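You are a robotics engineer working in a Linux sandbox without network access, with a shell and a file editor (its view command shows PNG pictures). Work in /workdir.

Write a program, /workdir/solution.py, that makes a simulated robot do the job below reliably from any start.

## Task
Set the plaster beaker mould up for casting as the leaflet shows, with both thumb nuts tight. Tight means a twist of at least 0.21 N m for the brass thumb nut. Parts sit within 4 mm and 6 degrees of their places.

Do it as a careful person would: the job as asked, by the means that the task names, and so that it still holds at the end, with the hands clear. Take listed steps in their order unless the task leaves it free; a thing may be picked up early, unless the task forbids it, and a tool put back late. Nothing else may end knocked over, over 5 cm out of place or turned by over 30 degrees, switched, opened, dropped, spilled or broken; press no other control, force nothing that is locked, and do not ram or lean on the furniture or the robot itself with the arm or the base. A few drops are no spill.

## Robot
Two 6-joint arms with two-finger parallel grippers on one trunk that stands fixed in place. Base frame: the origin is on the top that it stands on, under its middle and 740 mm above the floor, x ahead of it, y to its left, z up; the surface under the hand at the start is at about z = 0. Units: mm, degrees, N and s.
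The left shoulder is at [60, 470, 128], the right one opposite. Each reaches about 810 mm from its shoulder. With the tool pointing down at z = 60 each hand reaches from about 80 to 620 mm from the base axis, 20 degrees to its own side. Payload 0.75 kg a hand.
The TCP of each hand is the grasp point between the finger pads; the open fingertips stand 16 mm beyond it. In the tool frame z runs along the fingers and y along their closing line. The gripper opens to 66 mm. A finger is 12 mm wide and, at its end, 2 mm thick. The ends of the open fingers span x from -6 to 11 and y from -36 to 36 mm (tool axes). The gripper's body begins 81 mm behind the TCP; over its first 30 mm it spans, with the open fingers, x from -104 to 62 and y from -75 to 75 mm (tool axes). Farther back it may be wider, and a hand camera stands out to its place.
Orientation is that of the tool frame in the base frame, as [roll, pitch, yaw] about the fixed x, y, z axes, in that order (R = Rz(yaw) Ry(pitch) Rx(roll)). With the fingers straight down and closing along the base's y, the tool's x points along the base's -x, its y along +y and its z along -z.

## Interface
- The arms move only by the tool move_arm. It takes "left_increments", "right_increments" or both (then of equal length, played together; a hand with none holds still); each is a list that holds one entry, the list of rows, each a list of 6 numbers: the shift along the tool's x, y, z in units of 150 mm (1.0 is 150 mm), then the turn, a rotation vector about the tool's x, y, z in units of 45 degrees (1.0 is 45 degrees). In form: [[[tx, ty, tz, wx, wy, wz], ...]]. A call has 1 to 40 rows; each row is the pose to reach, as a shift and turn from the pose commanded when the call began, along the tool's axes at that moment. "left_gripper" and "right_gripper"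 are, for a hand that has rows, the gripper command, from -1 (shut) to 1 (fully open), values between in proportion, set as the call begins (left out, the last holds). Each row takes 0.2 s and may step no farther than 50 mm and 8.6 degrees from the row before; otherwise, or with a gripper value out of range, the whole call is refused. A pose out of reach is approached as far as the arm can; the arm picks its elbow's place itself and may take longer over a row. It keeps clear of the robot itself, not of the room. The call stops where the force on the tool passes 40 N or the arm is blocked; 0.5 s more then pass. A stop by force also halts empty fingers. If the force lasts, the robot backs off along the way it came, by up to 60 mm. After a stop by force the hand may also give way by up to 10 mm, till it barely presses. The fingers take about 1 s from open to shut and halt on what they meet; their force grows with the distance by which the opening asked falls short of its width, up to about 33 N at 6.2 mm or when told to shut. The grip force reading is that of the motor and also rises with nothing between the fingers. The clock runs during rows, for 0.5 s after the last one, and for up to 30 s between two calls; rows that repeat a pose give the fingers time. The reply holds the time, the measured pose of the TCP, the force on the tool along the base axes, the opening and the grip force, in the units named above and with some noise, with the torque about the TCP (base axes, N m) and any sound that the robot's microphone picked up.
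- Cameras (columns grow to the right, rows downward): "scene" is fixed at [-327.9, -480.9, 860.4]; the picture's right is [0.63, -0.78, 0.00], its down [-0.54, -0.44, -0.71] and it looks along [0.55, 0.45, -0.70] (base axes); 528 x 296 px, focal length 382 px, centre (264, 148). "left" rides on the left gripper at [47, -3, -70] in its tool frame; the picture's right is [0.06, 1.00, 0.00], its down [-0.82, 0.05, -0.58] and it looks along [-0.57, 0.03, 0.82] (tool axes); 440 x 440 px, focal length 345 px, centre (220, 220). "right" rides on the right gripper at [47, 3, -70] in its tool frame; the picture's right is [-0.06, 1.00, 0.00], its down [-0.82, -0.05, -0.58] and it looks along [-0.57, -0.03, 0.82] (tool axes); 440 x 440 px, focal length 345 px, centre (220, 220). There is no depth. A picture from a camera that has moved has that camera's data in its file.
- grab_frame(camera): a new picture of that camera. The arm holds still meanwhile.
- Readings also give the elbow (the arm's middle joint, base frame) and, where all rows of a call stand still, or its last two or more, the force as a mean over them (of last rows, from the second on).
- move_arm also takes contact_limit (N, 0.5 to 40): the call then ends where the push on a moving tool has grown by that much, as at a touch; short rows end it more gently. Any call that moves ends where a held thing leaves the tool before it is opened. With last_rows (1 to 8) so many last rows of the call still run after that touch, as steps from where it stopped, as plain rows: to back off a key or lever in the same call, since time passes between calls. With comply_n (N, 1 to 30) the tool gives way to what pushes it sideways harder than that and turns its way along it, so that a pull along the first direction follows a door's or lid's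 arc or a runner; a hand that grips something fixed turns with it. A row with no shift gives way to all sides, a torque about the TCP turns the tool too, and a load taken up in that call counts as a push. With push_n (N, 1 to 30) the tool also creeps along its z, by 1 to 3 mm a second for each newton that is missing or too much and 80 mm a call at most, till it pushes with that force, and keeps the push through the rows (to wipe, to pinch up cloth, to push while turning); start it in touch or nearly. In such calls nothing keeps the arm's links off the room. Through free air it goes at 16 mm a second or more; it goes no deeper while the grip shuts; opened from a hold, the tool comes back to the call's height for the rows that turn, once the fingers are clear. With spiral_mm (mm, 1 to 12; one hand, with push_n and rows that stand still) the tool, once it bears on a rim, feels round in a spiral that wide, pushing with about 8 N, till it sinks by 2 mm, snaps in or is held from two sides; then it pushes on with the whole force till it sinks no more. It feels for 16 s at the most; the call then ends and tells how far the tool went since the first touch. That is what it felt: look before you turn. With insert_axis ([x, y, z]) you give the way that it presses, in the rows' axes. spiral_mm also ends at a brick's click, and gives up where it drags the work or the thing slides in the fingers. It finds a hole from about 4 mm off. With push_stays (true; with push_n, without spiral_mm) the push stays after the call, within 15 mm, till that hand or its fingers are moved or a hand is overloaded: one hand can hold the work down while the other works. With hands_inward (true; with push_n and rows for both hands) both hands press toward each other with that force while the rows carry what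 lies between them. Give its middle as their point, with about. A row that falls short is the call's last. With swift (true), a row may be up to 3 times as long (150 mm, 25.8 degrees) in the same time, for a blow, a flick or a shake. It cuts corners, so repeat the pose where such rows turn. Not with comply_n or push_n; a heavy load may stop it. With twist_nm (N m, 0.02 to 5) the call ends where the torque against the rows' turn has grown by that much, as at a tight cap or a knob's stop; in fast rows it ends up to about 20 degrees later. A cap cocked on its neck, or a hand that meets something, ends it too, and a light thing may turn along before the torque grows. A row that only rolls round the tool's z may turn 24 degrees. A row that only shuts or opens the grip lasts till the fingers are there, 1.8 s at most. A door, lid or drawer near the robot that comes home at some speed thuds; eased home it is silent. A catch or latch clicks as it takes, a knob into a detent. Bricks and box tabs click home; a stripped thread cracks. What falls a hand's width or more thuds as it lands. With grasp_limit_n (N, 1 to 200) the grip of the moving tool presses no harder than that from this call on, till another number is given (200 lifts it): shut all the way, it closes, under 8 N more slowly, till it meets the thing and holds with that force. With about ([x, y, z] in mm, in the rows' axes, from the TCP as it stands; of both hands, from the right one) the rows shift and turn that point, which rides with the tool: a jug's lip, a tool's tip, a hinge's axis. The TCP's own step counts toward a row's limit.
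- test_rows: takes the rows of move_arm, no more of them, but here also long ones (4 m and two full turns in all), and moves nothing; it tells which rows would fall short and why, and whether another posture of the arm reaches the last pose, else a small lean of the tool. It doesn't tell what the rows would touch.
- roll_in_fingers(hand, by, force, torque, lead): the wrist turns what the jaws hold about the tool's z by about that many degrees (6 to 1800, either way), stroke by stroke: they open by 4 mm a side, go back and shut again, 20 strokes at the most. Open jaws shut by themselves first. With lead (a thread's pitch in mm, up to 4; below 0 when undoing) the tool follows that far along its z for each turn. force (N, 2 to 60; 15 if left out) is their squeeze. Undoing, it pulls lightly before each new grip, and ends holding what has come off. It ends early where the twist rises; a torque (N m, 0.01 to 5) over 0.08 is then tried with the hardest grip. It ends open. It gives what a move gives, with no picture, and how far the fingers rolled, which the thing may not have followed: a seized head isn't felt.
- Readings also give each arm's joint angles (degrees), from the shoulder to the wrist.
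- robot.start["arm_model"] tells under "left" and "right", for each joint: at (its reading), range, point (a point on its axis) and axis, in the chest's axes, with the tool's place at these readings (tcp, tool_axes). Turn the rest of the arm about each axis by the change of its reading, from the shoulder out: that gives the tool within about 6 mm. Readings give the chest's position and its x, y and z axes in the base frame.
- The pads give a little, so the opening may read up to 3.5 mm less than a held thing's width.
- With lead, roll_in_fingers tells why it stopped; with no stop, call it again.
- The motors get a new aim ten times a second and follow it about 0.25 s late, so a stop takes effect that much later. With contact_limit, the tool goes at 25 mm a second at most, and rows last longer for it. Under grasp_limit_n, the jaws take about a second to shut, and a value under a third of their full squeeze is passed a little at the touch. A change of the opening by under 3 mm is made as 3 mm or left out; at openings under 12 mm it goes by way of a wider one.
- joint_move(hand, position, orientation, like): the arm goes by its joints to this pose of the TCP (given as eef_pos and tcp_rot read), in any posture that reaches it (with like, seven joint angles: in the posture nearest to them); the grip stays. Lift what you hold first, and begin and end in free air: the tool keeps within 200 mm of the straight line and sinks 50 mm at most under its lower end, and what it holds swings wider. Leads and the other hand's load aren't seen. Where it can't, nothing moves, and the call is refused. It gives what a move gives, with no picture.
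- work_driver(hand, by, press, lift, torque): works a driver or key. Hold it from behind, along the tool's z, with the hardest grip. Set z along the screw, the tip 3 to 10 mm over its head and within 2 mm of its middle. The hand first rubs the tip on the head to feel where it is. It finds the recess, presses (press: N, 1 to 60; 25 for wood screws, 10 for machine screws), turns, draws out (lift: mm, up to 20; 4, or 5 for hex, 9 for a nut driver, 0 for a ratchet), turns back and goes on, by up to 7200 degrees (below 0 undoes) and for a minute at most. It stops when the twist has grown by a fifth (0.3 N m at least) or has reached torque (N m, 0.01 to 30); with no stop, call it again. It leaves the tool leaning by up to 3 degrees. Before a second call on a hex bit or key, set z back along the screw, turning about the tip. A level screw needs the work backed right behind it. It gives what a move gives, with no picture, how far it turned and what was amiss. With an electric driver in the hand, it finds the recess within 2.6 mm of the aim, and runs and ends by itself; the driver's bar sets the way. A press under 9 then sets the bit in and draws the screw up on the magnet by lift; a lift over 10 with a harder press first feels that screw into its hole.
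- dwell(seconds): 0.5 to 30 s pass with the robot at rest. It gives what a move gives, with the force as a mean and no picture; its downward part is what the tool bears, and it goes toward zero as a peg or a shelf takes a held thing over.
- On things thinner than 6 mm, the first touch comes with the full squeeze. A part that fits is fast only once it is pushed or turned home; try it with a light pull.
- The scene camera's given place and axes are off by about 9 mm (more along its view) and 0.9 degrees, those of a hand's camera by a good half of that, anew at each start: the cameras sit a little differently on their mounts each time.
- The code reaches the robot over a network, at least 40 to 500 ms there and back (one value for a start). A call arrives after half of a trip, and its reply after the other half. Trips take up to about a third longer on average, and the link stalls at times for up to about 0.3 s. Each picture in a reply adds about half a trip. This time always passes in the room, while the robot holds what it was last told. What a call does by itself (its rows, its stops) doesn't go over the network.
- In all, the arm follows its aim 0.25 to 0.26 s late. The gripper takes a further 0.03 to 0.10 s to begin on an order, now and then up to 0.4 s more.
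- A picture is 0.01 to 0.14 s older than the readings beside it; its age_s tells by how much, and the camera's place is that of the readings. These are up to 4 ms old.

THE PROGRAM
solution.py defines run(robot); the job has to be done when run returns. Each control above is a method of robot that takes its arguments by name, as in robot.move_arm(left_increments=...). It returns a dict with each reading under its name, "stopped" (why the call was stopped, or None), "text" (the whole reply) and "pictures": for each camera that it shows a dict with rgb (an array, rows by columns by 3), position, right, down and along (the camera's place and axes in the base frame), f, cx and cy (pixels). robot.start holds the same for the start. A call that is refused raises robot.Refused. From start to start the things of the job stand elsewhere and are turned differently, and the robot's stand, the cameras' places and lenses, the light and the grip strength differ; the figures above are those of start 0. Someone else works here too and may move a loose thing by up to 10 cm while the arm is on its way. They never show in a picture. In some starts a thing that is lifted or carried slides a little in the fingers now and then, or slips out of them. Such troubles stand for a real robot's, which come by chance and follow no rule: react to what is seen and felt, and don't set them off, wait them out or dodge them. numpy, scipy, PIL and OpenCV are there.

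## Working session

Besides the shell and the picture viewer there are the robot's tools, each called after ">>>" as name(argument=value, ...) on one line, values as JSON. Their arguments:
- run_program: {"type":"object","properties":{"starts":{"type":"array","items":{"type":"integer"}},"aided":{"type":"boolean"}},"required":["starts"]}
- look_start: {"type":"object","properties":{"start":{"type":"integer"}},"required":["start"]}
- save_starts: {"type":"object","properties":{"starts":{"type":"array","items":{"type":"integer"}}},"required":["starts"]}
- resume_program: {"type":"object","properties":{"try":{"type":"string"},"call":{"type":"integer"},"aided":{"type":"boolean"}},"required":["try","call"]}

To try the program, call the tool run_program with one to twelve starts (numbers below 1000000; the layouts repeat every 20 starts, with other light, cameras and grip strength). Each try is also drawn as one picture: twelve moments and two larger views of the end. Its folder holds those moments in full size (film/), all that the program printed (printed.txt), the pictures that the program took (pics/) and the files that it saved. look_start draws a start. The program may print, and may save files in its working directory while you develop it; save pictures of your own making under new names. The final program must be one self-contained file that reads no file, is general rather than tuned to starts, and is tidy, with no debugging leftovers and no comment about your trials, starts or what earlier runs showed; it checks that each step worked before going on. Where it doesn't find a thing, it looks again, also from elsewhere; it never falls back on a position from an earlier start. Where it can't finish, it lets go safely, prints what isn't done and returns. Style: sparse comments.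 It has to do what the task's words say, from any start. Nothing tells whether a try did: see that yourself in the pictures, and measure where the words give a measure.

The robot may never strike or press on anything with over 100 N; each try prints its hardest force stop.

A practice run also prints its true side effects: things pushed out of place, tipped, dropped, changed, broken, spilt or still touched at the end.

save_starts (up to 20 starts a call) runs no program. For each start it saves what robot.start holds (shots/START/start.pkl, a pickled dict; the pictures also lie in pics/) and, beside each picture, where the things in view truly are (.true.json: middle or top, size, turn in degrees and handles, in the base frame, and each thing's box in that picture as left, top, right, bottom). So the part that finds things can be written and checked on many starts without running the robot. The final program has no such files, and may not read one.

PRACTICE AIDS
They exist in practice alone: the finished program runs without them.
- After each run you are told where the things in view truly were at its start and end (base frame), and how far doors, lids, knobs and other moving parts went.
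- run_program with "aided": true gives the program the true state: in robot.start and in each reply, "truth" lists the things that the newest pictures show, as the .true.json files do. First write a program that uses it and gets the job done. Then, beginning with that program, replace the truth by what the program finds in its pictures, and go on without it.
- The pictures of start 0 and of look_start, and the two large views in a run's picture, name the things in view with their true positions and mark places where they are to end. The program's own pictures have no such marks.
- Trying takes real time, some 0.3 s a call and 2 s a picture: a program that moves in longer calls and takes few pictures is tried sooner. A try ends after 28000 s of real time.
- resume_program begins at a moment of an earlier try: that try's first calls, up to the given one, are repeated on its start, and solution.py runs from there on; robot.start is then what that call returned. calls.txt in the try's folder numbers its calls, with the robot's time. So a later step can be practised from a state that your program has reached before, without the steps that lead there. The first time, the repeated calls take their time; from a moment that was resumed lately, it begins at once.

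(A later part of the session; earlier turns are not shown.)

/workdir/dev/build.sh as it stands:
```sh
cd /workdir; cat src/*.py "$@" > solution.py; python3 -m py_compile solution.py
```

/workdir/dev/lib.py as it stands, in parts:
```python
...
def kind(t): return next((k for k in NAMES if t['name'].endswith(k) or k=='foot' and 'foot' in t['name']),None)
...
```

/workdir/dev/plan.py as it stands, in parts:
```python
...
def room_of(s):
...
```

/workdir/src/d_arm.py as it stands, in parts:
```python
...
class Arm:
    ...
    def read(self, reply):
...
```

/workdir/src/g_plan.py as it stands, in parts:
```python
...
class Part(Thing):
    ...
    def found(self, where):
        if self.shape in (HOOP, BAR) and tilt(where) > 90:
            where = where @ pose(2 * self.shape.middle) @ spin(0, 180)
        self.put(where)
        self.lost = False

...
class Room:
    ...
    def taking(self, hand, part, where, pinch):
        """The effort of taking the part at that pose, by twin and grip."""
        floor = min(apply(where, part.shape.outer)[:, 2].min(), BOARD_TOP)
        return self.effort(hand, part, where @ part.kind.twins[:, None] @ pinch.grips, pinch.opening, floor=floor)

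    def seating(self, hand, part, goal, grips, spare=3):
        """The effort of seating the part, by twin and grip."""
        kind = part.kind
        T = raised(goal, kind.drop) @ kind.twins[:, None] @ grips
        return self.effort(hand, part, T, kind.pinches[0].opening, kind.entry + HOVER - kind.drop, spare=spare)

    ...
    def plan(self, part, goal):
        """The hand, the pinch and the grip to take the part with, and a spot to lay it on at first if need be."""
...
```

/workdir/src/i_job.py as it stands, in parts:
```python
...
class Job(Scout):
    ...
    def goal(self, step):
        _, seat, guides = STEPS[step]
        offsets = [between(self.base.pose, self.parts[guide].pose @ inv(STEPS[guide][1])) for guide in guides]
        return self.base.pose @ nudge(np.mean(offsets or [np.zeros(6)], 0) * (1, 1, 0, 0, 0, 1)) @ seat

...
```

```bash
cd /workdir; cat src/f_bench.py src/h_eyes.py
```

```text
# ---------------------------------------------------------------- finding things

CELL, CUBE = 5.0, 6.0
AREA_LOW, AREA_CELLS, CUBES = np.array([-20.0, -620.0]), (130, 250), (108, 208, 36)


def plan_view(views, colour, height):
    """Over a grid at that height, how far the views agree on the colour."""
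    total, count = np.zeros((2, *AREA_CELLS[::-1]), np.float32)
    grid = np.array([[CELL, 0, AREA_LOW[0]], [0, CELL, AREA_LOW[1]], [0, 0, height], [0, 0, 1]])
    cells = np.indices(total.shape)
    for view in views:
        lens = np.array([[view.focal, 0, view.centre[0], 0], [0, view.focal, view.centre[1], 0], [0, 0, 1, 0]])
        H = lens @ inv(view.camera) @ grid
        shown, alike = (cv2.warpPerspective(np.float32(image), H, AREA_CELLS, flags=cv2.WARP_INVERSE_MAP)
                        for image in (view.free, view.colours[colour]))
        shown *= H[2, 0] * cells[1] + H[2, 1] * cells[0] + H[2, 2] > 20
        total, count = total + shown * alike, count + shown
    return (total + 0.1) / (count + 0.4)


def candidates(shape, views, rest, turns, most, others=()):
    """The poses, as turns and shifts of the pose rest, at which the shape's colour shows best."""
    poses = spin(2, np.asarray(turns, float)) @ rest
    spots = np.rint(apply(poses, np.vstack([shape.inner, shape.around])) / (CELL, CELL, 8)).astype(int)
    signs = [1] * len(shape.inner) + [-0.5] * len(shape.around)
    rim = abs(spots[..., :2]).max()
    vacant = np.ones(AREA_CELLS[::-1], np.float32)
    for other in others:
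        behind = [(-12, 210 * s, 0) for s in SIDES] + [(300, 210 * s, 0) for s in SIDES]
        outline = (apply(other.pose, behind if other.shape is LEAFLET else other.shape.inner)[:, :2] - AREA_LOW) / CELL
        cv2.fillConvexPoly(vacant, cv2.convexHull(np.int32(outline.round())), 0)
    layers = {z: np.pad(vacant * plan_view(views, shape.colour, 8 * z), rim, constant_values=0.25)
              for z in np.unique(spots[..., 2])}
    score = np.array([sum(sign * layers[z][rim + y:, rim + x:][:AREA_CELLS[1], :AREA_CELLS[0]]
                          for sign, (x, y, z) in zip(signs, spot)) for spot in spots]) / len(shape.inner)
    found = []
    while len(found) < most and score.max() > 0.3:
        k, y, x = np.unravel_index(score.argmax(), score.shape)
        found.append((score[k, y, x], pose((*(AREA_LOW + CELL * np.array([x, y])), 0)) @ poses[k]))
        score[np.arange(k - 4, k + 5) % len(poses), max(y - 4, 0):y + 5, max(x - 4, 0):x + 5] = 0
    return found


def best_views(shape, views, T, screens, most=3):
    def worth(view):
        near = norm(view.camera[:3, 3] - T[:3, 3])
        shown = view.free[view.index(view.pixels(apply(inv(view.camera) @ T, shape.inner)))].mean()
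        return shown > 0.2 and shown * len(Fit(shape, [view], T, np.ones(6), screens).samples(2000)[0]) / near

    ranked = sorted(((worth(view), k) for k, view in enumerate(views)), reverse=True)[:most]
    return [views[k] for value, k in ranked if value > 0.3 * ranked[0][0]]


def hull(shape, views, others):
    """Over a grid of cubes, how far the views agree on the shape's colour where no other thing accounts for it."""
    cubes = np.float32(np.moveaxis(np.indices(CUBES), 0, -1) * CUBE + (*AREA_LOW, CUBE / 2))
    total, count = np.zeros((2, *CUBES), np.float32)
    for view in views:
        back, alike = np.float32(inv(view.camera)), view.colours[shape.colour].copy()
        for other in others:
            p, covered = apply(back @ other.pose, other.shape.outer), np.zeros(alike.shape, np.uint8)
            if (p[:, 2] > 30).sum() > 2:
                cv2.fillConvexPoly(covered, cv2.convexHull(np.int32(view.pixels(p[p[:, 2] > 30]))), 1)
            if other.shape is LEAFLET or (alike * covered).sum() > 0.3 * covered.sum():
                alike[covered > 0] = np.minimum(alike[covered > 0], 0.45)
        p = cubes @ back[:3, :3].T + back[:3, 3]
        at = view.index(view.pixels(p))
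        shown = view.free[at] & (p[..., 2] > 30)
        total, count = total + shown * alike[at], count + shown
    score = total / (count + 0.7)
    for other in others:
        score[score > 0.2] *= other.shape.distance(apply(inv(other.pose), cubes[score > 0.2])) > -1
    return cubes, score


def tumbled(shape, views, others, most):
    """The poses, any way up and at any height, at which the shape's colour shows best."""
    random = np.random.default_rng(0)
    cubes, score = hull(shape, views, others)
    padded, inner = np.pad(score, 1), shape.inner - shape.middle

    def merit(T):
        at = np.clip(np.rint((apply(T, inner) - cubes[0, 0, 0]) / CUBE), -1, CUBES).astype(int) + 1
        return padded[at[..., 0], at[..., 1], at[..., 2]].mean(-1)

    odds = np.float64(score.ravel()) ** 8 + 1e-12
    T = pose(cubes.reshape(-1, 3)[random.choice(len(odds), 6000, p=odds / odds.sum())],
             Rotation.from_quat(random.normal(size=(6000, 4))).as_rotvec(degrees=True))
    T = T @ pose(-random.choice(inner, len(T)))
    T = T[np.argsort(-merit(T))[:300]]
    for size in np.geomspace(1, 0.15, 14):
        spread = size * np.repeat([shape.size / 20, 16], 3) * (np.arange(12) > 0)[:, None]
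        tries = T[:, None] @ nudge(random.normal(size=(len(T), 12, 6)) * spread)
        T = tries[np.arange(len(T)), merit(tries).argmax(1)]
    merits, T, found = merit(T), T @ pose(-shape.middle), []
    least = max(0.3, 0.75 * merits.max())
    while len(found) < most and merits.max() > least:
        found.append(T[merits.argmax()])
        merits[shape.distance(apply(inv(found[-1]) @ T, shape.outer)).max(1) < 2 + shape.size / 25] = 0
    return found


def search(shape, views, others, turns, any_way=False):
    """The fits of a shape that lies somewhere in the views, apart from the other things, the best first."""
    found = candidates(shape, views, pose(BOARD_TOP * UP), turns, 6, others)
    guesses = [(T, seed) for score, T in found if score > 0.7 * found[0][0] for seed in range(2)]
    guesses += [(T, 0) for T in (tumbled(shape, views, others, 24) if any_way else [])]
    doubt, fits = [5, 5, 4, 20, 20, 1] if shape is NUT else [5, 5, 4, 6, 6, 5], []
    for T, seed in guesses:
        chosen = best_views(shape, views, T, others)
        if chosen:
            fits.append(Fit(shape, chosen, T, doubt, others).explore(seed=seed).adjust())
    if any_way:
        for fit in sorted(fits, key=lambda fit: -fit.quality)[:6]:
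            fits.append(Fit(shape, [view for view, _, _ in fit.views], fit.pose, doubt, others).explore().adjust())
    return sorted((fit for fit in fits if fit.count > shape.size), key=lambda fit: -fit.quality)


class Calibration:
    """Both arms' errors and the base's place, kept together in one Kalman filter."""

    VIEW_DOUBT = np.diag([0.4, 0.4, 0.5, 0.12, 0.12, 0.1]) ** 2

    def __init__(self, arms):
        size = len(Arm.ERROR_SPREAD)
        self.slots = {arm.side: slice(size * k, size * k + size) for k, arm in enumerate(arms)}
        self.x = np.zeros(2 * size + 3)
        self.doubt = np.diag(np.square(2 * Arm.ERROR_SPREAD + [20, 20, 6]))
        for arm in arms:
            arm.errors = self.x[self.slots[arm.side]]

    def base(self, x=None):
        x = self.x if x is None else x
        return pose(x[..., -3:-1] @ np.eye(3)[:2] + BOARD_TOP * UP) @ spin(2, x[..., -1])

    def loosen(self, shift, turn):
        self.doubt[-3:, -3:] += np.diag([shift, shift, turn]) ** 2

    @staticmethod
    def slope(model, x):
        T = model(x + 0.01 * np.eye(len(x) + 1, len(x), -1))
        return between(T[0], T[1:]).T / 0.01

    def update(self, model, seen, certainty, noise):
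        noise = noise + inv(certainty / 3 + 1e-4 * np.eye(6))
        x = self.x
        for _ in range(4):
            J = self.slope(model, x)
            gain = self.doubt @ J.T @ inv(J @ self.doubt @ J.T + noise)
            x = self.x + gain @ (between(model(x), seen) + J @ (x - self.x))
        self.x[:] = x
        self.doubt = self.doubt - gain @ J @ self.doubt
        self.doubt = (self.doubt + self.doubt.T) / 2

    def see_fingers(self, views):
        arm, view = views[0].arm, copy(views[0])
        view.rgb, view.free = np.minimum(np.max([v.rgb for v in views], 0), 110), view.frame
        fits = [Fit(Fingers(view.width), [view], arm.tool(view.joints), [6, 6, 6, 0.5, 0.5, 0.5])
                .explore(9, 400, seed).adjust() for seed in range(4)]
        fit = max(fits, key=lambda f: f.support)
        if fit.support < 0.6:
            raise Trouble(f"the {arm.side} camera doesn't show its fingers")
        self.update(lambda x: inv(arm.mount(x[..., self.slots[arm.side]])), inv(view.camera) @ fit.pose,
                    fit.certainty, np.diag([0.1, 0.1, 0.1, 0.3, 0.3, 0.3]) ** 2)
        arm.balance = GROUND / np.median(np.vstack([v.rgb[v.free] for v in views]), 0)
        return fit

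    def see_base(self, view, screens=()):
        def model(x):
            return inv(view.arm.camera(view.joints, x[..., self.slots[view.arm.side]])) @ self.base(x)

        J = self.slope(model, self.x)
        doubt = 2 * (J @ self.doubt @ J.T + self.VIEW_DOUBT)
        wide = np.trace(doubt) > 30
        fits = [Fit(BASE, [view], self.base(), doubt, screens).explore(10 if wide else 4, 400 if wide else 150, seed)
                .adjust() for seed in range(4 if wide else 1)]
        fit = max(fits, key=lambda f: f.support)
        if fit.support < 0.5 or fit.count < 60:
            return None
        self.update(model, inv(view.camera) @ fit.pose, fit.certainty, self.VIEW_DOUBT)
        return fit


# ---------------------------------------------------------------- looking

REST = (0, 200, 300, -18)
SURVEY = [(35, 200, 300, -18), (70, 200, 300, -18), (70, 380, 290, -10), (48, 380, 290, -10), (25, 350, 290, -14)]
GOOD_FIT = 0.52


def upright(T, about):
    """The pose T, turned about that point of it till its z is up."""
    centre, axis = pose(point(T, about)), unit(np.cross(T[:3, 2], UP))
    return centre @ pose(turn=axis * tilt(T)) @ inv(centre) @ T


def leaflets(views):
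    return [Thing(LEAFLET, where) for _, where in candidates(LEAFLET, views, spin(1, 27), range(-20, 21, 2), 1)]


class Scout(Room):
    """Moves the cameras about and keeps the room's picture up to date."""

    def __init__(self, hands):
        super().__init__(hands)
        self.calibration = Calibration(hands)
        self.base = Thing(BASE, self.calibration.base(), self.calibration.base)

    def go(self, hand, q, **options):
        self.park(hand.other)
        self.travel(hand, q, **options)

    def park(self, hand):
        if abs(hand.joints - hand.posture(*REST)).max() > 10:
            self.travel(hand, hand.posture(*REST))

    def travel(self, hand, q, opening=None):
        """Goes by a free way. The fingers take the opening once they are up."""
        up, across, down = self.route(hand, q)
        if len(up) and opening is not None and abs(opening - hand.width) > 3:
            hand.swing(up)
            up = []
        if not hand.aim_known:
            hand.swing(up, across, opening=opening)
            hand.take_aim()
            up, across = [], across[-1:]
        hand.swing(up, across, down, opening=opening)

    def view_of(self, hand, target, distances, worth):
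        """Looks at the target from the free place that is worth most, by its camera pose and joints."""
        lean, sway, roll, distance = np.array(list(product(range(-20, 50, 5), range(-30, 31, 10),
                                                           range(-135, 136, 45), distances))).T
        T = hand.bearing(target) @ spin(1, -lean) @ spin(0, sway) @ DOWN @ spin(2, roll)
        cameras = T @ hand.mount()
        T[:, :3, 3] = target - cameras[:, :3, 3] - distance[:, None] * (cameras[:, :3, :3] @ (0, -0.12, 0.99))
        q = hand.solve(T)
        q = q[hand.reaches(q, 3)]
        for k in np.argsort(-worth(hand.camera(q), q))[:300]:
            if self.arm_gap(hand, q[k]) > 35:
                self.go(hand, q[k], opening=WIDEST)
                return [hand.look()]
        return []

    def another_view(self, hand, thing, target, distance, views):
        """Looks at a thing's place from near by, where nothing is in the way, and unlike the views so far."""
        spots = target + 0.2 * thing.shape.size * spin(2, np.arange(0, 360, 90))[:, :3, 0]

        def worth(cameras, q):
            eyes = cameras[:, :3, 3]
            value = -norm((q - hand.joints) * (1, 1, 1, 1, 1, 0.3), axis=1) - 150 * step(unit(eyes - target)[:, 2], 0.7, 0)
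            for view in views:
                value -= 150 * step(unit(eyes - target) @ unit(view.camera[:3, 3] - target), 0.6, 1)
            for other, spot in product(self.besides(thing), spots):
                back = inv(other.pose)
                value -= 25 * other.shape.hides(apply(back, eyes), point(back, spot))
            return value

        return self.view_of(hand, target, distance * np.array([1, 1.15, 1.3]), worth)

    def views_round(self, thing, target, distance, count):
        views = []
        for hand in sorted(count * self.hands, key=lambda hand: norm(hand.shoulder - target)):
            views += self.another_view(hand, thing, target, distance, views) if len(views) < count else []
        return views

    def bench_views(self, thing):
        return [view for side, (x, y) in product(SIDES, [(200, 330), (430, 330), (430, 90), (200, 90)])
                for view in self.views_round(thing, np.array([x, y * side, 30.0]), 300, 1)]

    def survey(self):
        views = []
        for hand in self.hands:
            rest = hand.posture(*REST)
            hand.swing([np.r_[hand.joints[0], rest[1:5], hand.joints[5]]], [rest])
            hand.take_aim()
        for hand in self.hands:
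            for place in SURVEY:
                hand.swing([hand.posture(*place)])
                views.append(hand.look())
            hand.swing([hand.posture(*REST)])
            self.calibration.see_fingers(views[-len(SURVEY):])
        return views

    def find_base(self, views):
        found = candidates(PLATE, views, pose(BOARD_TOP * UP), range(0, 180, 4), 1)
        if not found:
            raise Trouble("the base is not in sight")
        self.calibration.x[-3:] = *found[0][1][:2, 3], heading(found[0][1])
        self.things = [self.base] + leaflets(views)
        close = []
        for hand, (roll, lean) in product(self.hands, [(-135, 25), (-45, 10), (45, 10), (135, 25)]):
            for view in self.view_of(hand, point(self.base.pose, 48 * UP), (300, 330, 360), lambda _, q: -abs(
                    q[:, 5] - roll) - abs(180 - q[:, [1, 2, 4]].sum(1) - lean) - 0.4 * abs(q[:, 3])):
                close.append((view, self.calibration.see_base(view)))
        for view in [view for view, fit in close if not fit] + views:
            self.calibration.see_base(view)
        if {view.arm for view, fit in close if fit} != set(self.hands):
            raise Trouble("the base doesn't show clearly")
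        views += [view for view, _ in close]
        self.things = [self.base] + leaflets(views)
        self.level += list(apply(self.base.pose, PLATE.inner)[:, :2])

    def find_label(self, views):
        """Turns the base's frame so that the label is on its -y side."""
        faces = np.array([[(x, 69.8 * side, z) for x in range(-40, 41, 5) for z in (8, 12)] for side in SIDES])

        def size(cameras, side):
            eye = point(inv(self.base.pose) @ cameras, (0, 0, 0)) - (0, 70 * side, 10)
            return 7000 * side * eye[..., 1] / norm(eye, axis=-1) ** 2

        for attempt in range(5):
            vote = 0
            for view, (side, face) in product(views, zip(SIDES, faces)):
                camera, spots = view.camera, apply(self.base.pose, face)
                at = view.index(view.pixels(apply(inv(camera), spots)))
                shown = view.free[at]
                for thing in self.besides(self.base):
                    shown &= ~thing.shape.hides(apply(inv(thing.pose), spots), point(inv(thing.pose), camera[:3, 3]), -3)
                vote += side * max(0, size(camera, side) - 5) * (shown * (2 * view.colours["blue"][at] - 1)).mean()
            if abs(vote) > 1.5:
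                self.calibration.x[-1] += 180 * (vote < 0)
                return
            side = SIDES[(self.base.pose[0, 1] < 0) ^ (attempt // 2 % 2)]
            target = point(self.base.pose, (0, 70 * side, 10))
            hand = sorted(self.hands, key=lambda h: -size(pose(h.shoulder), side))[attempt % 2]
            views += self.view_of(hand, target, (220, 270, 320), lambda cameras, _: size(cameras, side))
        raise Trouble("the base's label doesn't show")

    def levelled(self, fit, others):
        """The fitted pose, or the level one next to it if that suits as well."""
        if tilt(fit.pose) > 25:
            return fit.pose
        level = Fit(fit.shape, [view for view, _, _ in fit.views], upright(fit.pose, fit.shape.hi * UP),
                    [3, 3, 3, 0.2, 0.2, fit.doubt[5, 5] ** 0.5], others).adjust()
        return level.pose if level.quality > fit.quality - 0.04 else fit.pose

    def find_parts(self, views, parts):
        order = [FOOT, HALF, COLLAR, BAR, HOOP, FUNNEL, NUT]
        self.things += parts
        for part in sorted(parts, key=lambda part: order.index(part.shape)):
            for fit in search(part.shape, views, self.besides(), part.kind.turns)[:1]:
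                if fit.quality > GOOD_FIT:
                    part.found(self.levelled(fit, self.besides()))
            for fit in search(RING, views, self.besides(), [0])[:1] if part.shape is FUNNEL else []:
                if fit.quality > GOOD_FIT:
                    self.things.append(Thing(RING, self.levelled(fit, self.besides())))
        self.level += [thing.middle[:2] for thing in self.besides() if tilt(thing.pose) < 2 and thing.pose[2, 3] > 8]

    def relocate(self, part):
        """Finds a lost part, looking where it was and then all over the bench."""
        def hunt(views):
            return search(part.shape, views, self.besides(), part.kind.turns, True) if views else []

        was, tried = part.middle, []
        views = self.views_round(part, np.minimum(was, (np.inf, np.inf, 70)), 290, 2) if was[2] > 0 else []
        for attempt in range(4):
            views += self.bench_views(part) if attempt == 1 else []
            places = [point(fit.pose, part.shape.middle) for fit in hunt(views) if fit.quality > 0.35]
            for place in [place for place in places if all(norm(place - other) > 40 for other in tried)][:1]:
                close = self.views_round(part, place, 130 + 0.55 * part.shape.size, 3)
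                for fit in hunt(close)[:1]:
                    if fit.quality > GOOD_FIT:
                        return part.found(self.levelled(fit, self.besides()))
                views, tried = views + close, tried + [place]
        raise Trouble(f"the {part.name} is not in sight")

    def refit(self, part, views, shift, turn, guesses=()):
        """The part's best fit near its known pose or near one of the guesses."""
        doubt, fits = [shift] * 3 + [turn, turn, turn if len(part.kind.turns) > 1 else 0.01], []
        for guess, seed in product([part.pose, *guesses], range(3)):
            fit = Fit(part.shape, views, guess, doubt, self.besides(part))
            fits.append(fit.explore(seed=seed).adjust() if seed else fit.adjust((8, 5, 3, 2)))
        return max(fits, key=lambda fit: fit.quality - 0.005 * np.sum(np.square(fit.x / doubt)))
```

```bash
cd /workdir; cat src/c_vision.py; cat dev/lib.py; cat dev/tail.py; cat dev/ed.py; cat dev/resume.py
```

```text
# ---------------------------------------------------------------- pictures

DIRECTIONS, PIXEL_DOUBT = 8, 1.5
GROUND = np.array([130.0, 116.0, 94.0], np.float32)
FINGER_TIP, WIDEST = 16.0, 66.0
# Outline of the finger on the +y side with the grip shut, in the tool frame.
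FINGER_LINES = [((-2.3, 0.2, 16), (-16.7, 4.2, -24)), ((-2.3, 0.2, 16), (7.8, 0.2, 16)), ((7.8, 2, 16), (13, 13.2, -10))]


class Fingers:
    """The fingers' outline as the hand's own camera sees it."""

    colour = None

    def __init__(self, width):
        one = np.vstack([line(a, b, 1.0) for a, b in FINGER_LINES]) + (0, width / 2, 0, 0, 0, 0)
        self.lines = np.vstack([one, one * (1, -1, 1, 1, -1, 1)])

    def edges(self, eye):
        return self.lines


def step(value, start, end):
    return np.clip((value - start) / (end - start), 0, 1)


class View:
    def __init__(self, arm, picture):
        self.arm, self.width = arm, arm.width
        self.joints = arm.inverse(camera_pose(picture) @ inv(arm.given_mount))
        self.rgb = np.asarray(picture["rgb"], np.float32)
        self.focal, self.centre = picture["f"], np.array([picture["cx"], picture["cy"]]) - 0.5
        self.last = np.array(self.rgb.shape[1::-1]) - 1

    @property
    def camera(self):
        return self.arm.camera(self.joints)

    def pixels(self, p):
        return p[..., :2] / np.maximum(p[..., 2:], 1) * self.focal + self.centre

    def index(self, pixels):
        u = np.clip(pixels + 0.5, 0, self.last).astype(np.intp)
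        return u[..., 1], u[..., 0]

    @cached_property
    def frame(self):
        return np.pad(np.ones(self.last[::-1] - 5, bool), 3)

    @cached_property
    def free(self):
        """Pixels that the fingers don't cover."""
        covered = np.zeros(self.frame.shape, np.uint8)
        corners = np.vstack([np.reshape(FINGER_LINES, (-1, 3)), [(-22, 4, -42), (-22, 24, -42), (25, 21, -40)]])
        for side in SIDES:
            p = apply(inv(self.arm.mount()), (corners + (0, self.width / 2, 0)) * (1, side, 1))
            cv2.fillConvexPoly(covered, cv2.convexHull(self.pixels(p).round().astype(np.int32)), 1)
        return self.frame & (cv2.dilate(covered, np.ones((11, 11))) == 0)

    @cached_property
    def chamfer(self):
        """For each direction, the distance to the nearest edge that runs that way."""
        level = cv2.GaussianBlur(np.log(self.rgb + 20), (0, 0), 0.9)
        gx, gy = cv2.Sobel(level, -1, 1, 0) / 8, cv2.Sobel(level, -1, 0, 1) / 8
        best = (gx * gx + gy * gy).argmax(2)[..., None]
        gx, gy = np.take_along_axis(gx, best, 2)[..., 0], np.take_along_axis(gy, best, 2)[..., 0]
        edge = (cv2.Canny(np.int16(gx * 2000), np.int16(gy * 2000), 50, 110, L2gradient=True) > 0) & self.free
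        way = np.arctan2(gx, -gy) / np.pi * DIRECTIONS
        maps = []
        for k in range(DIRECTIONS):
            alike = abs((way - k + DIRECTIONS / 2) % DIRECTIONS - DIRECTIONS / 2) < 1
            maps.append(cv2.distanceTransform(np.uint8(~(edge & alike)), cv2.DIST_L2, 3))
        return np.uint8(np.minimum(maps, 60) * 4)

    @cached_property
    def colours(self):
        """For each material, how much each pixel looks like it."""
        r, g, b = np.moveaxis(np.log(cv2.GaussianBlur(self.rgb, (0, 0), 1) * self.arm.balance + 6), 2, 0)
        red, blue, light = r - g, b - g, g - np.log(GROUND[1])
        return {
            "blue": step(blue - red, 0.15, 0.35) * step(blue, 0.03, 0.15),
            "white": step(abs(red + 0.04), 0.12, 0.08) * step(abs(blue + 0.08), 0.2, 0.12) * step(light, -1.2, 0.45),
            "pink": step(abs(red - 0.15), 0.11, 0.07) * step(red + 0.55 * blue, -0.01, 0.02) * step(light, -0.6, 0.45),
            "wood": step(abs(red - 0.26), 0.115, 0.08) * step(abs(blue + 0.52), 0.28, 0.2),
            "brass": step(abs(red - 0.2), 0.35, 0.22) * step(blue - 0.5 * light, -0.62, -0.82),
            "red": step(red, 0.4, 0.6) * step(red + blue, 0.3, 0.48),
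            "green": step(red, -0.2, -0.4) * step(blue, -0.1, -0.25),
        }

    def likeness(self, shape, T):
        if shape.colour is None:
            return 0.0
        at = self.index(self.pixels(apply(T, shape.inner)))
        return np.where(self.free[at], self.colours[shape.colour][at], 0.6).mean(-1)

    def visible(self, shape, T, screens=(), most=260):
        """Edge samples of a shape at pose T that show; screens may hide them. All poses are in the camera's frame."""
        edges = shape.edges(inv(T)[:3, 3])
        p = apply(T, edges[:, :3])
        shown = (self.frame if isinstance(shape, Fingers) else self.free)[self.index(self.pixels(p))] & (p[:, 2] > 20)
        for other, where in screens:
            back = inv(where)
            shown[shown] = ~other.hides(apply(back, p[shown]), back[:3, 3], -0.7)
        edges = edges[shown]
        return edges[np.linspace(0, len(edges) - 1, min(most, len(edges))).astype(int)]

    def closeness(self, edges, T, blur):
        """How near the picture's edges lie to the samples (0 to 1), for many poses T."""
        R = np.swapaxes(T[:, :3, :3], 1, 2).astype(np.float32)
        p, d = np.float32(edges[:, :3]) @ R + np.float32(T[:, None, :3, 3]), np.float32(edges[:, 3:]) @ R
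        way = np.arctan2(d[..., 1] * p[..., 2] - p[..., 1] * d[..., 2], d[..., 0] * p[..., 2] - p[..., 0] * d[..., 2])
        at = self.index(self.pixels(p))
        gap = self.chamfer[(np.rint(way * (DIRECTIONS / np.pi)).astype(np.intp) % DIRECTIONS, *at)]
        worth = 1 / (1 + (np.arange(256, dtype=np.float32) / 4 / blur) ** 2)
        return np.where(self.free[at], worth[gap], 0.3).mean(1)

    def match(self, edges, T, reach):
        """For each sample, the picture's edge across it: place, normal and weight."""
        u = self.pixels(apply(T, edges[:, :3]))
        along = unit(self.pixels(apply(T, edges[:, :3] + 0.5 * edges[:, 3:])) - u)
        across = along[:, ::-1] * (-1, 1)
        s = np.arange(-reach - 1, reach + 1.1, 0.5)
        grid = u[:, None, None] + s[:, None, None] * across[:, None, None] \
            + np.arange(-2, 3)[:, None] * along[:, None, None]
        grid = np.float32(grid).reshape(len(u), -1, 2)
        strip = cv2.remap(self.rgb, grid, None, cv2.INTER_CUBIC, borderMode=cv2.BORDER_REPLICATE)
        strip = strip.reshape(len(u), len(s), 5, 3).mean(2)
        slope = norm(strip[:, 2:] - strip[:, :-2], axis=2) / (strip.mean((1, 2))[:, None] + 30)
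        a, b, c, s = slope[:, :-2], slope[:, 1:-1], slope[:, 2:], s[2:-2]
        merit = ((b >= c) & (b > a)) * 0.6 * np.tanh(b / 0.6) * np.exp(-1.2 * (s / reach) ** 2)
        at = np.arange(len(u)), merit.argmax(1)
        found = s[at[1]] + 0.5 * np.clip(0.5 * (a - c)[at] / ((a - 2 * b + c)[at] - 1e-9), -0.5, 0.5)
        return u + found[:, None] * across, across, step(merit[at], 0.025, 0.1)


class Sighting:
    """A shape's edges matched in one view."""

    def __init__(self, view, shape, T, reach, screens=()):
        self.view, self.reach = view, reach
        edges = view.visible(shape, T, screens)
        self.points, self.count = edges[:, :3], len(edges)
        self.place, self.across, self.weight = \
            view.match(edges, T, reach) if len(edges) else (np.zeros((0, 2)), np.zeros((0, 2)), np.zeros(0))

    def misses(self, T):
        p = apply(T, self.points)
        scale = np.maximum(1, 170 / np.maximum(p[:, 2], 20))
        return ((self.view.pixels(p) - self.place) * self.across).sum(1), p, scale

    def support(self, T):
        miss, _, scale = self.misses(T)
        return float((self.weight * (abs(miss) < scale)).sum())

    def equations(self, T):
        """Normal equations for a nudge of T."""
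        miss, p, scale = self.misses(T)
        slope = np.c_[self.across, -(self.across * p[:, :2]).sum(1) / p[:, 2]] * (self.view.focal / p[:, 2:])
        slope = slope @ T[:3, :3]
        J = np.hstack([slope, np.radians(np.cross(self.points, slope))])
        w = self.weight / (1 + (miss / np.maximum(0.45 * self.reach, 0.8 * scale)) ** 2) ** 2 / scale ** 2
        return J.T @ (J * w[:, None]), J.T @ (w * miss)


class Fit:
    """The pose, near a guess with the given covariance, at which a shape's edges lie best on those in the views.

    Screens are things that may hide it.
    """

    def __init__(self, shape, views, guess, doubt, screens=()):
        self.shape, self.guess, self.x = shape, guess, np.zeros(6)
        self.doubt = np.diag(np.square(doubt, dtype=float)) if np.ndim(doubt) == 1 else doubt
        self.views = [(view, back, [(s.shape, back @ s.pose) for s in screens])
                      for view, back in ((view, inv(view.camera)) for view in views)]

    @property
    def pose(self):
        return self.guess @ nudge(self.x)

    @property
    def quality(self):
        alike = np.mean([view.likeness(self.shape, back @ self.pose) for view, back, _ in self.views])
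        return self.support * min(1, 0.4 + alike)

    def samples(self, most):
        return [view.visible(self.shape, back @ self.pose, screens, most) for view, back, screens in self.views]

    def explore(self, rounds=7, tries=240, seed=0):
        random = np.random.default_rng(seed)
        cover, stiffness = self.doubt, inv(self.doubt)
        for k, blur in enumerate(np.geomspace(7, 1.5, rounds)):
            if k % 4 == 0:
                samples = self.samples(110)
            x = np.vstack([self.x, random.multivariate_normal(self.x, cover, tries, method="cholesky")])
            poses, merit = self.guess @ nudge(x), -0.004 * (x @ stiffness * x).sum(1)
            for (view, back, _), edges in zip(self.views, samples):
                if len(edges):
                    merit += (view.closeness(edges, back @ poses, blur) + 0.5 * view.likeness(self.shape, back @ poses)) \
                        * len(edges) / sum(map(len, samples))
            elite = x[np.argsort(-merit)[:tries // 12]]
            self.x, self.merit, cover = elite[0], merit.max(), 0.8 * np.cov(elite.T) + 0.08 * cover
        return self

    def adjust(self, reaches=(4, 3, 2, 2)):
        stiffness = PIXEL_DOUBT ** 2 * inv(self.doubt)
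        for reach in reaches:
            seen = [(Sighting(view, self.shape, back @ self.pose, reach, screens), back)
                    for view, back, screens in self.views]
            for _ in range(3):
                H, g = map(sum, zip(*[sighting.equations(back @ self.pose) for sighting, back in seen]))
                self.x = self.x - np.linalg.solve(H + stiffness, g + stiffness @ self.x)
        self.certainty = H / PIXEL_DOUBT ** 2
        self.count = sum(sighting.count for sighting, _ in seen)
        self.support = sum(sighting.support(back @ self.pose) for sighting, back in seen) / (self.count + 5)
        return self


import glob,pickle,time,sys,json,os
os.environ.setdefault('OPENBLAS_NUM_THREADS','1')
for _f in sorted(glob.glob('/workdir/src/*.py')): exec(compile(open(_f).read(),_f,'exec'))
np.set_printoptions(suppress=True,linewidth=200,precision=2)
def draw(view,items,z=1.2,text='',crop=None):
    o=cv2.resize(np.ascontiguousarray(view.rgb[...,::-1].astype(np.uint8)),None,fx=z,fy=z,interpolation=cv2.INTER_CUBIC)
    for it in items:
        s=Sighting(view,it[0],it[1],2,it[2] if len(it)>2 else ())
        if not s.count: continue
        m,p,sc=s.misses(it[1])
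        for u,g in zip(view.pixels(p),(abs(m)<sc)&(s.weight>.3)):
            cv2.circle(o,tuple(np.round(((u+.5)*z-.5)*8).astype(int)),7,(0,255,0) if g else (0,0,255),-1,cv2.LINE_AA,3)
    o=o[::-1,::-1].copy()
    cv2.putText(o,text,(3,14),0,0.45,(0,255,255),1)
    return o
def mont(ims,c=4,f='/workdir/v/a.png'):
    ims=list(ims);c=min(c,len(ims))
    while len(ims)%c:ims.append(ims[0]*0)
    cv2.imwrite(f,np.vstack([np.hstack(ims[i:i+c]) for i in range(0,len(ims),c)]))
def oldviews(run,s):
    start=pickle.load(open(f'/workdir/shots/{s}/start.pkl','rb'));arms={h:Arm(h,start) for h in('left','right')};V=[]
    for r in pickle.load(open(f'/workdir/runs/{run}/log.pkl','rb'))[0]:
        a=arms[r['h']];a.read(r['read']);v=View(a,r['pictures'][r['h']]);v.tag=r['tag'];V.append(v)
    return arms,V
def trace(run):
    d=glob.glob(f'/workdir/runs/{run}')[0];L=pickle.load(open(d+'/trace.pkl','rb'))
    F={k:sorted(glob.glob(f'{d}/pics/*_{k}.png'),key=lambda f:int(os.path.basename(f).split('_')[0])) for k in('left','right','scene')}
    for name,kw,r in L:
        if isinstance(r,str): continue
        for k,p in (r.get('pictures') or {}).items():
            if 'resumed' not in r or k in (r['resumed'] or ()): p['file']=F[k].pop(0)
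    assert not any(F.values())
    return L
def pic(p): return dict(p,rgb=cv2.imread(p['file'])[...,::-1])
def surveyed(run):
    L=trace(run);arms={h:Arm(h,L[0][2]) for h in('left','right')};V=[]
    tags={e[2]:e[0] for e in pickle.load(open(f'/workdir/runs/{run}/extra.pkl','rb'))}
    for i,(name,kw,r) in enumerate(L):
        if name=='grab_frame':
            v=View(arms[kw['camera']],pic(r['pictures'][kw['camera']]));v.tag=tags[i];V.append(v)
        else: [a.read(r) for a in arms.values()]
    return arms,V
RUNS=[os.path.basename(d) for d in sorted(glob.glob('/workdir/runs/009_*')+glob.glob('/workdir/runs/012_*'),key=lambda d:int(d.split('start')[1]))]
def truth(s): return json.load(open(f'/workdir/shots/{s%20}/pics/000_scene.true.json'))['things']
NAMES={'foot':FOOT,'half':HALF,'hoop':HOOP,'collar':COLLAR,'bar':BAR,'slip funnel':FUNNEL,'nut':NUT,'ring':RING}
def kind(t): return next((k for k in NAMES if t['name'].endswith(k) or k=='foot' and 'foot' in t['name']),None)
def calibrated(r):
    cal=pickle.load(open('/tmp/cal.pkl','rb'));arms,V=surveyed(r);C=Calibration(list(arms.values()));C.x[:]=cal[r][0]
    for a,b in zip(arms.values(),cal[r][1]): a.balance=b
    tr=truth(int(r.split('start')[1]));tb=tr[0]
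    W=pose((*tb['centre'][:2],12))@spin(2,tb['yaw']+180*round((C.x[-1]-tb['yaw'])/180))
    return arms,V,C,tr,C.base()@inv(W)
def crop(v,items,c,R,n=260,text='',show=True):
    p=point(inv(v.camera),c);u=v.pixels(p);z=n/(2*R*v.focal/p[2]);M=np.array([[-z,0,n/2+z*u[0]],[0,-z,n/2+z*u[1]]])
    o=cv2.warpAffine(np.ascontiguousarray(v.rgb[...,::-1].astype(np.uint8)),M,(n,n),flags=cv2.INTER_CUBIC)
    for sh,T in items if show else ():
        T=inv(v.camera)@T;s=Sighting(v,sh,T,2)
        if not s.count: continue
        m,p,sc=s.misses(T)
        for u,g in zip(v.pixels(p),(abs(m)<sc)&(s.weight>.3)): cv2.circle(o,tuple(np.round(M@np.r_[u,1]*8).astype(int)),6,(0,255,0) if g else (0,0,255),-1,cv2.LINE_AA,3)
    cv2.putText(o,text,(3,14),0,0.45,(0,255,255),1);return o
def dims(make,d,groups,doubt=(1,1,1,.3,.3,.01),steps=(1,.5,.25)):
    d=np.array(d,float)
    def score(d):
        sh=make(*d);t=0
        for v,T in groups:
            f=Fit(sh,[v],T,doubt).adjust((4,2));P=inv(v.camera)@f.pose;s=Sighting(v,sh,P,3);m,_,sc=s.misses(P);t+=(s.weight/(1+(m/sc/.7)**2)).sum()/(s.count+1)
        return t/len(groups)
    b=b0=score(d)
    for st in steps:
        for i in list(range(len(d)))*2:
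            for sg in (-1,1):
                e=d.copy();e[i]+=sg*st;c=score(e)
                if c>b+1e-4: b,d=c,e;break
    print(d,round(b0,3),round(b,3));return d
class End(BaseException): pass
class Fake:
    class Refused(Exception): pass
    def __init__(s,run,upto=10**6):
        s.L=trace(run)[:upto+1];s.n=0;s.start=s.full(s.L[0][2])
    def full(s,r): return dict(r,pictures={k:pic(p) for k,p in (r.get('pictures') or {}).items()})
    def __getattr__(s,name):
        def g(**kw):
            s.n+=1
            if s.n>=len(s.L) or s.L[s.n][0]!=name: raise End(s.n)
            if isinstance(s.L[s.n][2],str): raise s.Refused(s.L[s.n][2])
            return s.full(s.L[s.n][2])
        return g
def surveyjob(run):
    R=Fake(run);H=[Hand(R,s) for s in('left','right')];H[0].other,H[1].other=H[::-1];J=Job(H);V=J.survey();J.find_base(V);return J,V
def fits(pattern,shape,tag=''):
    "yields (fit record, views) with calibrated arms"
    for run in sorted(glob.glob('/workdir/runs/'+pattern)):
        run=os.path.basename(run);L=trace(run)
        for f in pickle.load(open(f'/workdir/runs/{run}/fits.pkl','rb')):
            if f['shape']!=shape or tag not in f['tag']:continue
            arms={h:Arm(h,L[0][2]) for h in('left','right')};C=Calibration(list(arms.values()));C.x[:]=f['cal'];V=[]
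            for a,b in zip(arms.values(),f['balance']):a.balance=b
            for n,w in f['views']:
                h=L[n][1]['camera'];arms[h].width=w;V.append(View(arms[h],pic(L[n][2]['pictures'][h])))
            f['run']=run;f['base']=C.base();f['truth']=L[n][2].get('truth');f['screens']=[Thing(globals()[s],T) for s,T in f['things'] if not(s==shape and (shape=='BASE' or norm(T-f['guess'])<1e-6))];yield f,V
def dims2(make,d,groups,doubt=(1,1,1,.2,.2,.5),steps=(1,.5,.25)):
    d=np.array(d,float)
    def score(d):
        sh=make(*d);t=0
        for V,T,S in groups:
            f=Fit(sh,V,T,doubt,S).adjust((6,3))
            for v,b,sc in f.views:
                s=Sighting(v,sh,b@f.pose,4,sc);m,_,k=s.misses(b@f.pose);t+=(s.weight/(1+(m/k/.7)**2)).sum()/(s.count+1)/len(V)
        return t/len(groups)
    b=b0=score(d)
    for st in steps:
        for i in list(range(len(d)))*2:
            for sg in (-1,1):
                e=d.copy();e[i]+=sg*st;c=score(e)
                if c>b+1e-4: b,d=c,e;break
    print(d,round(b0,3),round(b,3));return d

import pickle as _pk, time as _tm, traceback as _tb
_L=[];_F=[]
class _Rec:
    def __init__(s,robot):
        s._r=robot;s.start=robot.start;s.Refused=robot.Refused;_L.append(('start',{},s._slim(robot.start)))
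    def _slim(s,r):
        r=dict(r)
        if r.get('pictures'): r['pictures']={k:{a:b for a,b in p.items() if a!='rgb'} for k,p in r['pictures'].items()}
        return r
    def __getattr__(s,name):
        f=getattr(s._r,name)
        def g(**kw):
            import sys;fr=sys._getframe(1);who=[]
            while fr and fr.f_code.co_name!='run': who.append(fr.f_code.co_name);fr=fr.f_back
            try: r=f(**kw)
            except s.Refused as e:
                _L.append((name,kw,str(e)));raise
            _L.append((name,kw,dict(s._slim(r),who=who)));return r
        return g
def _wrap(cls,name,after):
    f=getattr(cls,name)
    def w(*a,**k):
        r=f(*a,**k);after(r,*a);return r
    setattr(cls,name,w)
def _sn(shape): return next(k for k,v in globals().items() if v is shape)
def _fit(tag,f):
    if f is None: _F.append(dict(tag=tag,n=len(_L)-1,shape=None));return
    _F.append(dict(tag=tag,n=len(_L)-1,shape=_sn(f.shape),pose=f.pose,guess=f.guess,q=f.quality,support=f.support,count=f.count,x=f.x,doubt=f.doubt,cal=_J[0].calibration.x.copy(),caldoubt=_J[0].calibration.doubt.copy(),level=_J[0].level,
        balance=[h.balance for h in _J[0].hands],things=[(_sn(t.shape),t.pose) for t in _J[0].things],views=[(v.n,v.width) for v,b,s in f.views]))
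def _who():
    import sys;return sys._getframe(3).f_code.co_name
_J=[]
_wrap(View,'__init__',lambda r,s,*a:setattr(s,'n',len(_L)-1))
_wrap(Scout,'__init__',lambda r,s,*a:_J.append(s))
_wrap(Scout,'refit',lambda r,*a:_fit(_who(),r))
_wrap(Calibration,'see_base',lambda r,*a:_fit('base',r))
_run=run
def run(robot):
    try: _run(_Rec(robot))
    except Exception: print(*[f"{f.name}:{f.lineno}" for f in _tb.extract_tb(__import__("sys").exc_info()[2])][2:],_tb.format_exc().strip().split("\n")[-1][:200])
    finally: _pk.dump(_L,open('trace.pkl','wb'));_pk.dump(_F,open('fits.pkl','wb'))
def sub(f,*pairs):
    f='/workdir/src/'+[n for n in __import__('os').listdir('/workdir/src') if n.startswith(f+'_')][0] if len(f)==1 else f
    s=open(f).read()
    for a,b in zip(pairs[::2],pairs[1::2]):
        if isinstance(a,tuple):
            i=s.index(a[0]);j=s.index(a[1],i+1) if a[1] else len(s);s=s[:i]+b+s[j:];continue
        assert s.count(a)==1,(f,a,s.count(a));s=s.replace(a,b)
    open(f,'w').write(s)
# usage: resume.py RUN CALL script.py  -> solution.py whose run() restores the Job J and calls test(J)
import sys,pickle,base64,zlib,os
run,call,script=sys.argv[1],int(sys.argv[2]),sys.argv[3]
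L=pickle.load(open(f'/workdir/runs/{run}/trace.pkl','rb'));f=[f for f in pickle.load(open(f'/workdir/runs/{run}/fits.pkl','rb')) if f['shape'] and f['n']<=call][-1]
st={k:v for k,v in L[0][2].items() if k not in('truth','text')}
blob=base64.b64encode(zlib.compress(pickle.dumps((st,f)))).decode()
open('/tmp/res.py','w').write(open(script).read()+f'''
def run(robot):
    import base64,zlib
    st,f=_pk.loads(zlib.decompress(base64.b64decode("{blob}")));robot.start=st;_L[0]=('start',{{}},dict(st,resumed=len(_L[0][2].get('pictures') or ()) and list(_L[0][2]['pictures'])))
    H=[Hand(robot,s) for s in('left','right')];H[0].other,H[1].other=H[::-1];J=Job(H);C=J.calibration;C.x[:]=f['cal'];C.doubt=f.get('caldoubt',C.doubt*1e-4);J.level=f.get('level',[])
    for h,b in zip(H,f['balance']):h.balance=b
    H[0].call('dwell',seconds=.5);J.things=[J.base];J.parts=[]
    for h in H:h.aim=h.forward(h.joints)
    for s,T in f['things']:
        if s=='BASE':continue
        if s==f['shape'] and norm(T-f['guess'])<1e-6:T=f['pose']
        n=[k for k in KINDS if KINDS[k].shape is globals()[s]];t=Part(n[0],T) if n else Thing(globals()[s],T);J.things.append(t);J.parts+=[t]*len(n)
        if T[2,3]>28 and norm((T-J.base.pose)[:2,3])<100:t.put(T,J.base.frame)
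    test(J)
''')
os.system('sh /workdir/dev/build.sh /tmp/res.py dev/tail.py')
```

```bash
cd /workdir; sh dev/build.sh dev/tail.py; cat > /tmp/p1.py <<'EOF'
__name__='x'
exec(open('/workdir/dev/plan.py').read())
for s in (0,1):
  R=room_of(s)
  for st,p in R.parts.items():
    g=R.goal(st);pi=p.kind.pinches[0];t0=time.time()
    tk=[R.taking(h,p,p.pose,pi)+pi.costs for h in R.hands];se=[R.seating(h,p,g,pi.grips).min(0) for h in R.hands]
    print(s,st,[round(t.min(),1) for t in tk],[round((x+pi.costs).min(),1) for x in se],[round((a+b).min(),1) for a,b in zip(tk,se)],'%.1f'%(time.time()-t0),flush=True)
    p.found(g)
EOF
timeout 200 python3 /tmp/p1.py
```

```text
0 foot block [np.float64(0.8), np.float64(inf)] [np.float64(1.5), np.float64(1.7)] [np.float64(2.3), np.float64(inf)] 1.3
0 rear half [np.float64(0.8), np.float64(inf)] [np.float64(1.5), np.float64(3.0)] [np.float64(2.3), np.float64(inf)] 0.0
0 front half [np.float64(1.3), np.float64(inf)] [np.float64(3.3), np.float64(3.8)] [np.float64(5.3), np.float64(inf)] 0.0
0 hoop [np.float64(inf), np.float64(1.2)] [np.float64(inf), np.float64(inf)] [np.float64(inf), np.float64(inf)] 0.3
0 collar [np.float64(0.8), np.float64(inf)] [np.float64(2.8), np.float64(3.5)] [np.float64(3.5), np.float64(inf)] 0.8
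0 bar [np.float64(inf), np.float64(1.0)] [np.float64(3.5), np.float64(5.9)] [np.float64(inf), np.float64(7.3)] 0.2
0 first nut [np.float64(11.4), np.float64(2.1)] [np.float64(9.2), np.float64(3.4)] [np.float64(16.3), np.float64(5.5)] 1.1
0 second nut [np.float64(inf), np.float64(1.0)] [np.float64(3.4), np.float64(15.0)] [np.float64(inf), np.float64(18.5)] 0.8
0 funnel [np.float64(7.0), np.float64(5.2)] [np.float64(1.9), np.float64(4.1)] [np.float64(9.2), np.float64(7.1)] 0.5
1 foot block [np.float64(0.8), np.float64(inf)] [np.float64(1.5), np.float64(1.5)] [np.float64(2.4), np.float64(inf)] 1.5
1 rear half [np.float64(0.8), np.float64(inf)] [np.float64(1.5), np.float64(1.5)] [np.float64(2.3), np.float64(inf)] 0.0
1 front half [np.float64(0.8), np.float64(inf)] [np.float64(3.3), np.float64(4.2)] [np.float64(4.0), np.float64(inf)] 0.0
1 hoop [np.float64(inf), np.float64(0.9)] [np.float64(inf), np.float64(inf)] [np.float64(inf), np.float64(inf)] 0.4
1 collar [np.float64(0.8), np.float64(inf)] [np.float64(2.8), np.float64(2.8)] [np.float64(3.5), np.float64(inf)] 0.9
1 bar [np.float64(inf), np.float64(1.0)] [np.float64(3.7), np.float64(4.6)] [np.float64(inf), np.float64(5.8)] 0.2
1 first nut [np.float64(inf), np.float64(1.0)] [np.float64(3.5), np.float64(3.4)] [np.float64(inf), np.float64(4.4)] 1.2
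1 second nut [np.float64(inf), np.float64(1.0)] [np.float64(4.7), np.float64(8.5)] [np.float64(inf), np.float64(10.5)] 0.7
1 funnel [np.float64(13.6), np.float64(1.2)] [np.float64(1.7), np.float64(2.5)] [np.float64(16.3), np.float64(3.5)] 0.5
```

```bash
cd /workdir; grep -n -i "hoop" /tmp/src_021/*.py | cut -c1-220
```

```text
/tmp/src_021/b_shapes.py:142:HOOP = Shape("red", [Box(56, 46, (0, 18))], [Box(50.2, 40.2, (0, 18))])
/tmp/src_021/g_plan.py:3:HOVER, HOOP_DROP, RELAY_COST = 10, 19, 12
/tmp/src_021/g_plan.py:28:    "hoop": Kind(HOOP, 2, [(x, 43.1, 15, turn) for x in (-20, 0, 20) for turn in (0, 180)]
/tmp/src_021/g_plan.py:139:        drop = HOOP_DROP if part.shape is HOOP else 0
/tmp/src_021/i_job.py:8:    "hoop": ("hoop", pose((0, 0.25, 90)), ["rear half", "front half"]),
/tmp/src_021/i_job.py:145:        home, until = (HOOP_DROP + 3, HOOP_DROP) if part.shape is HOOP else (3.5, -10)
/tmp/src_021/i_job.py:154:        self.loose = self.find_parts(views, ["foot block", "half", "half", "collar", "bar", "hoop", "funnel", "nut", "nut"])
```

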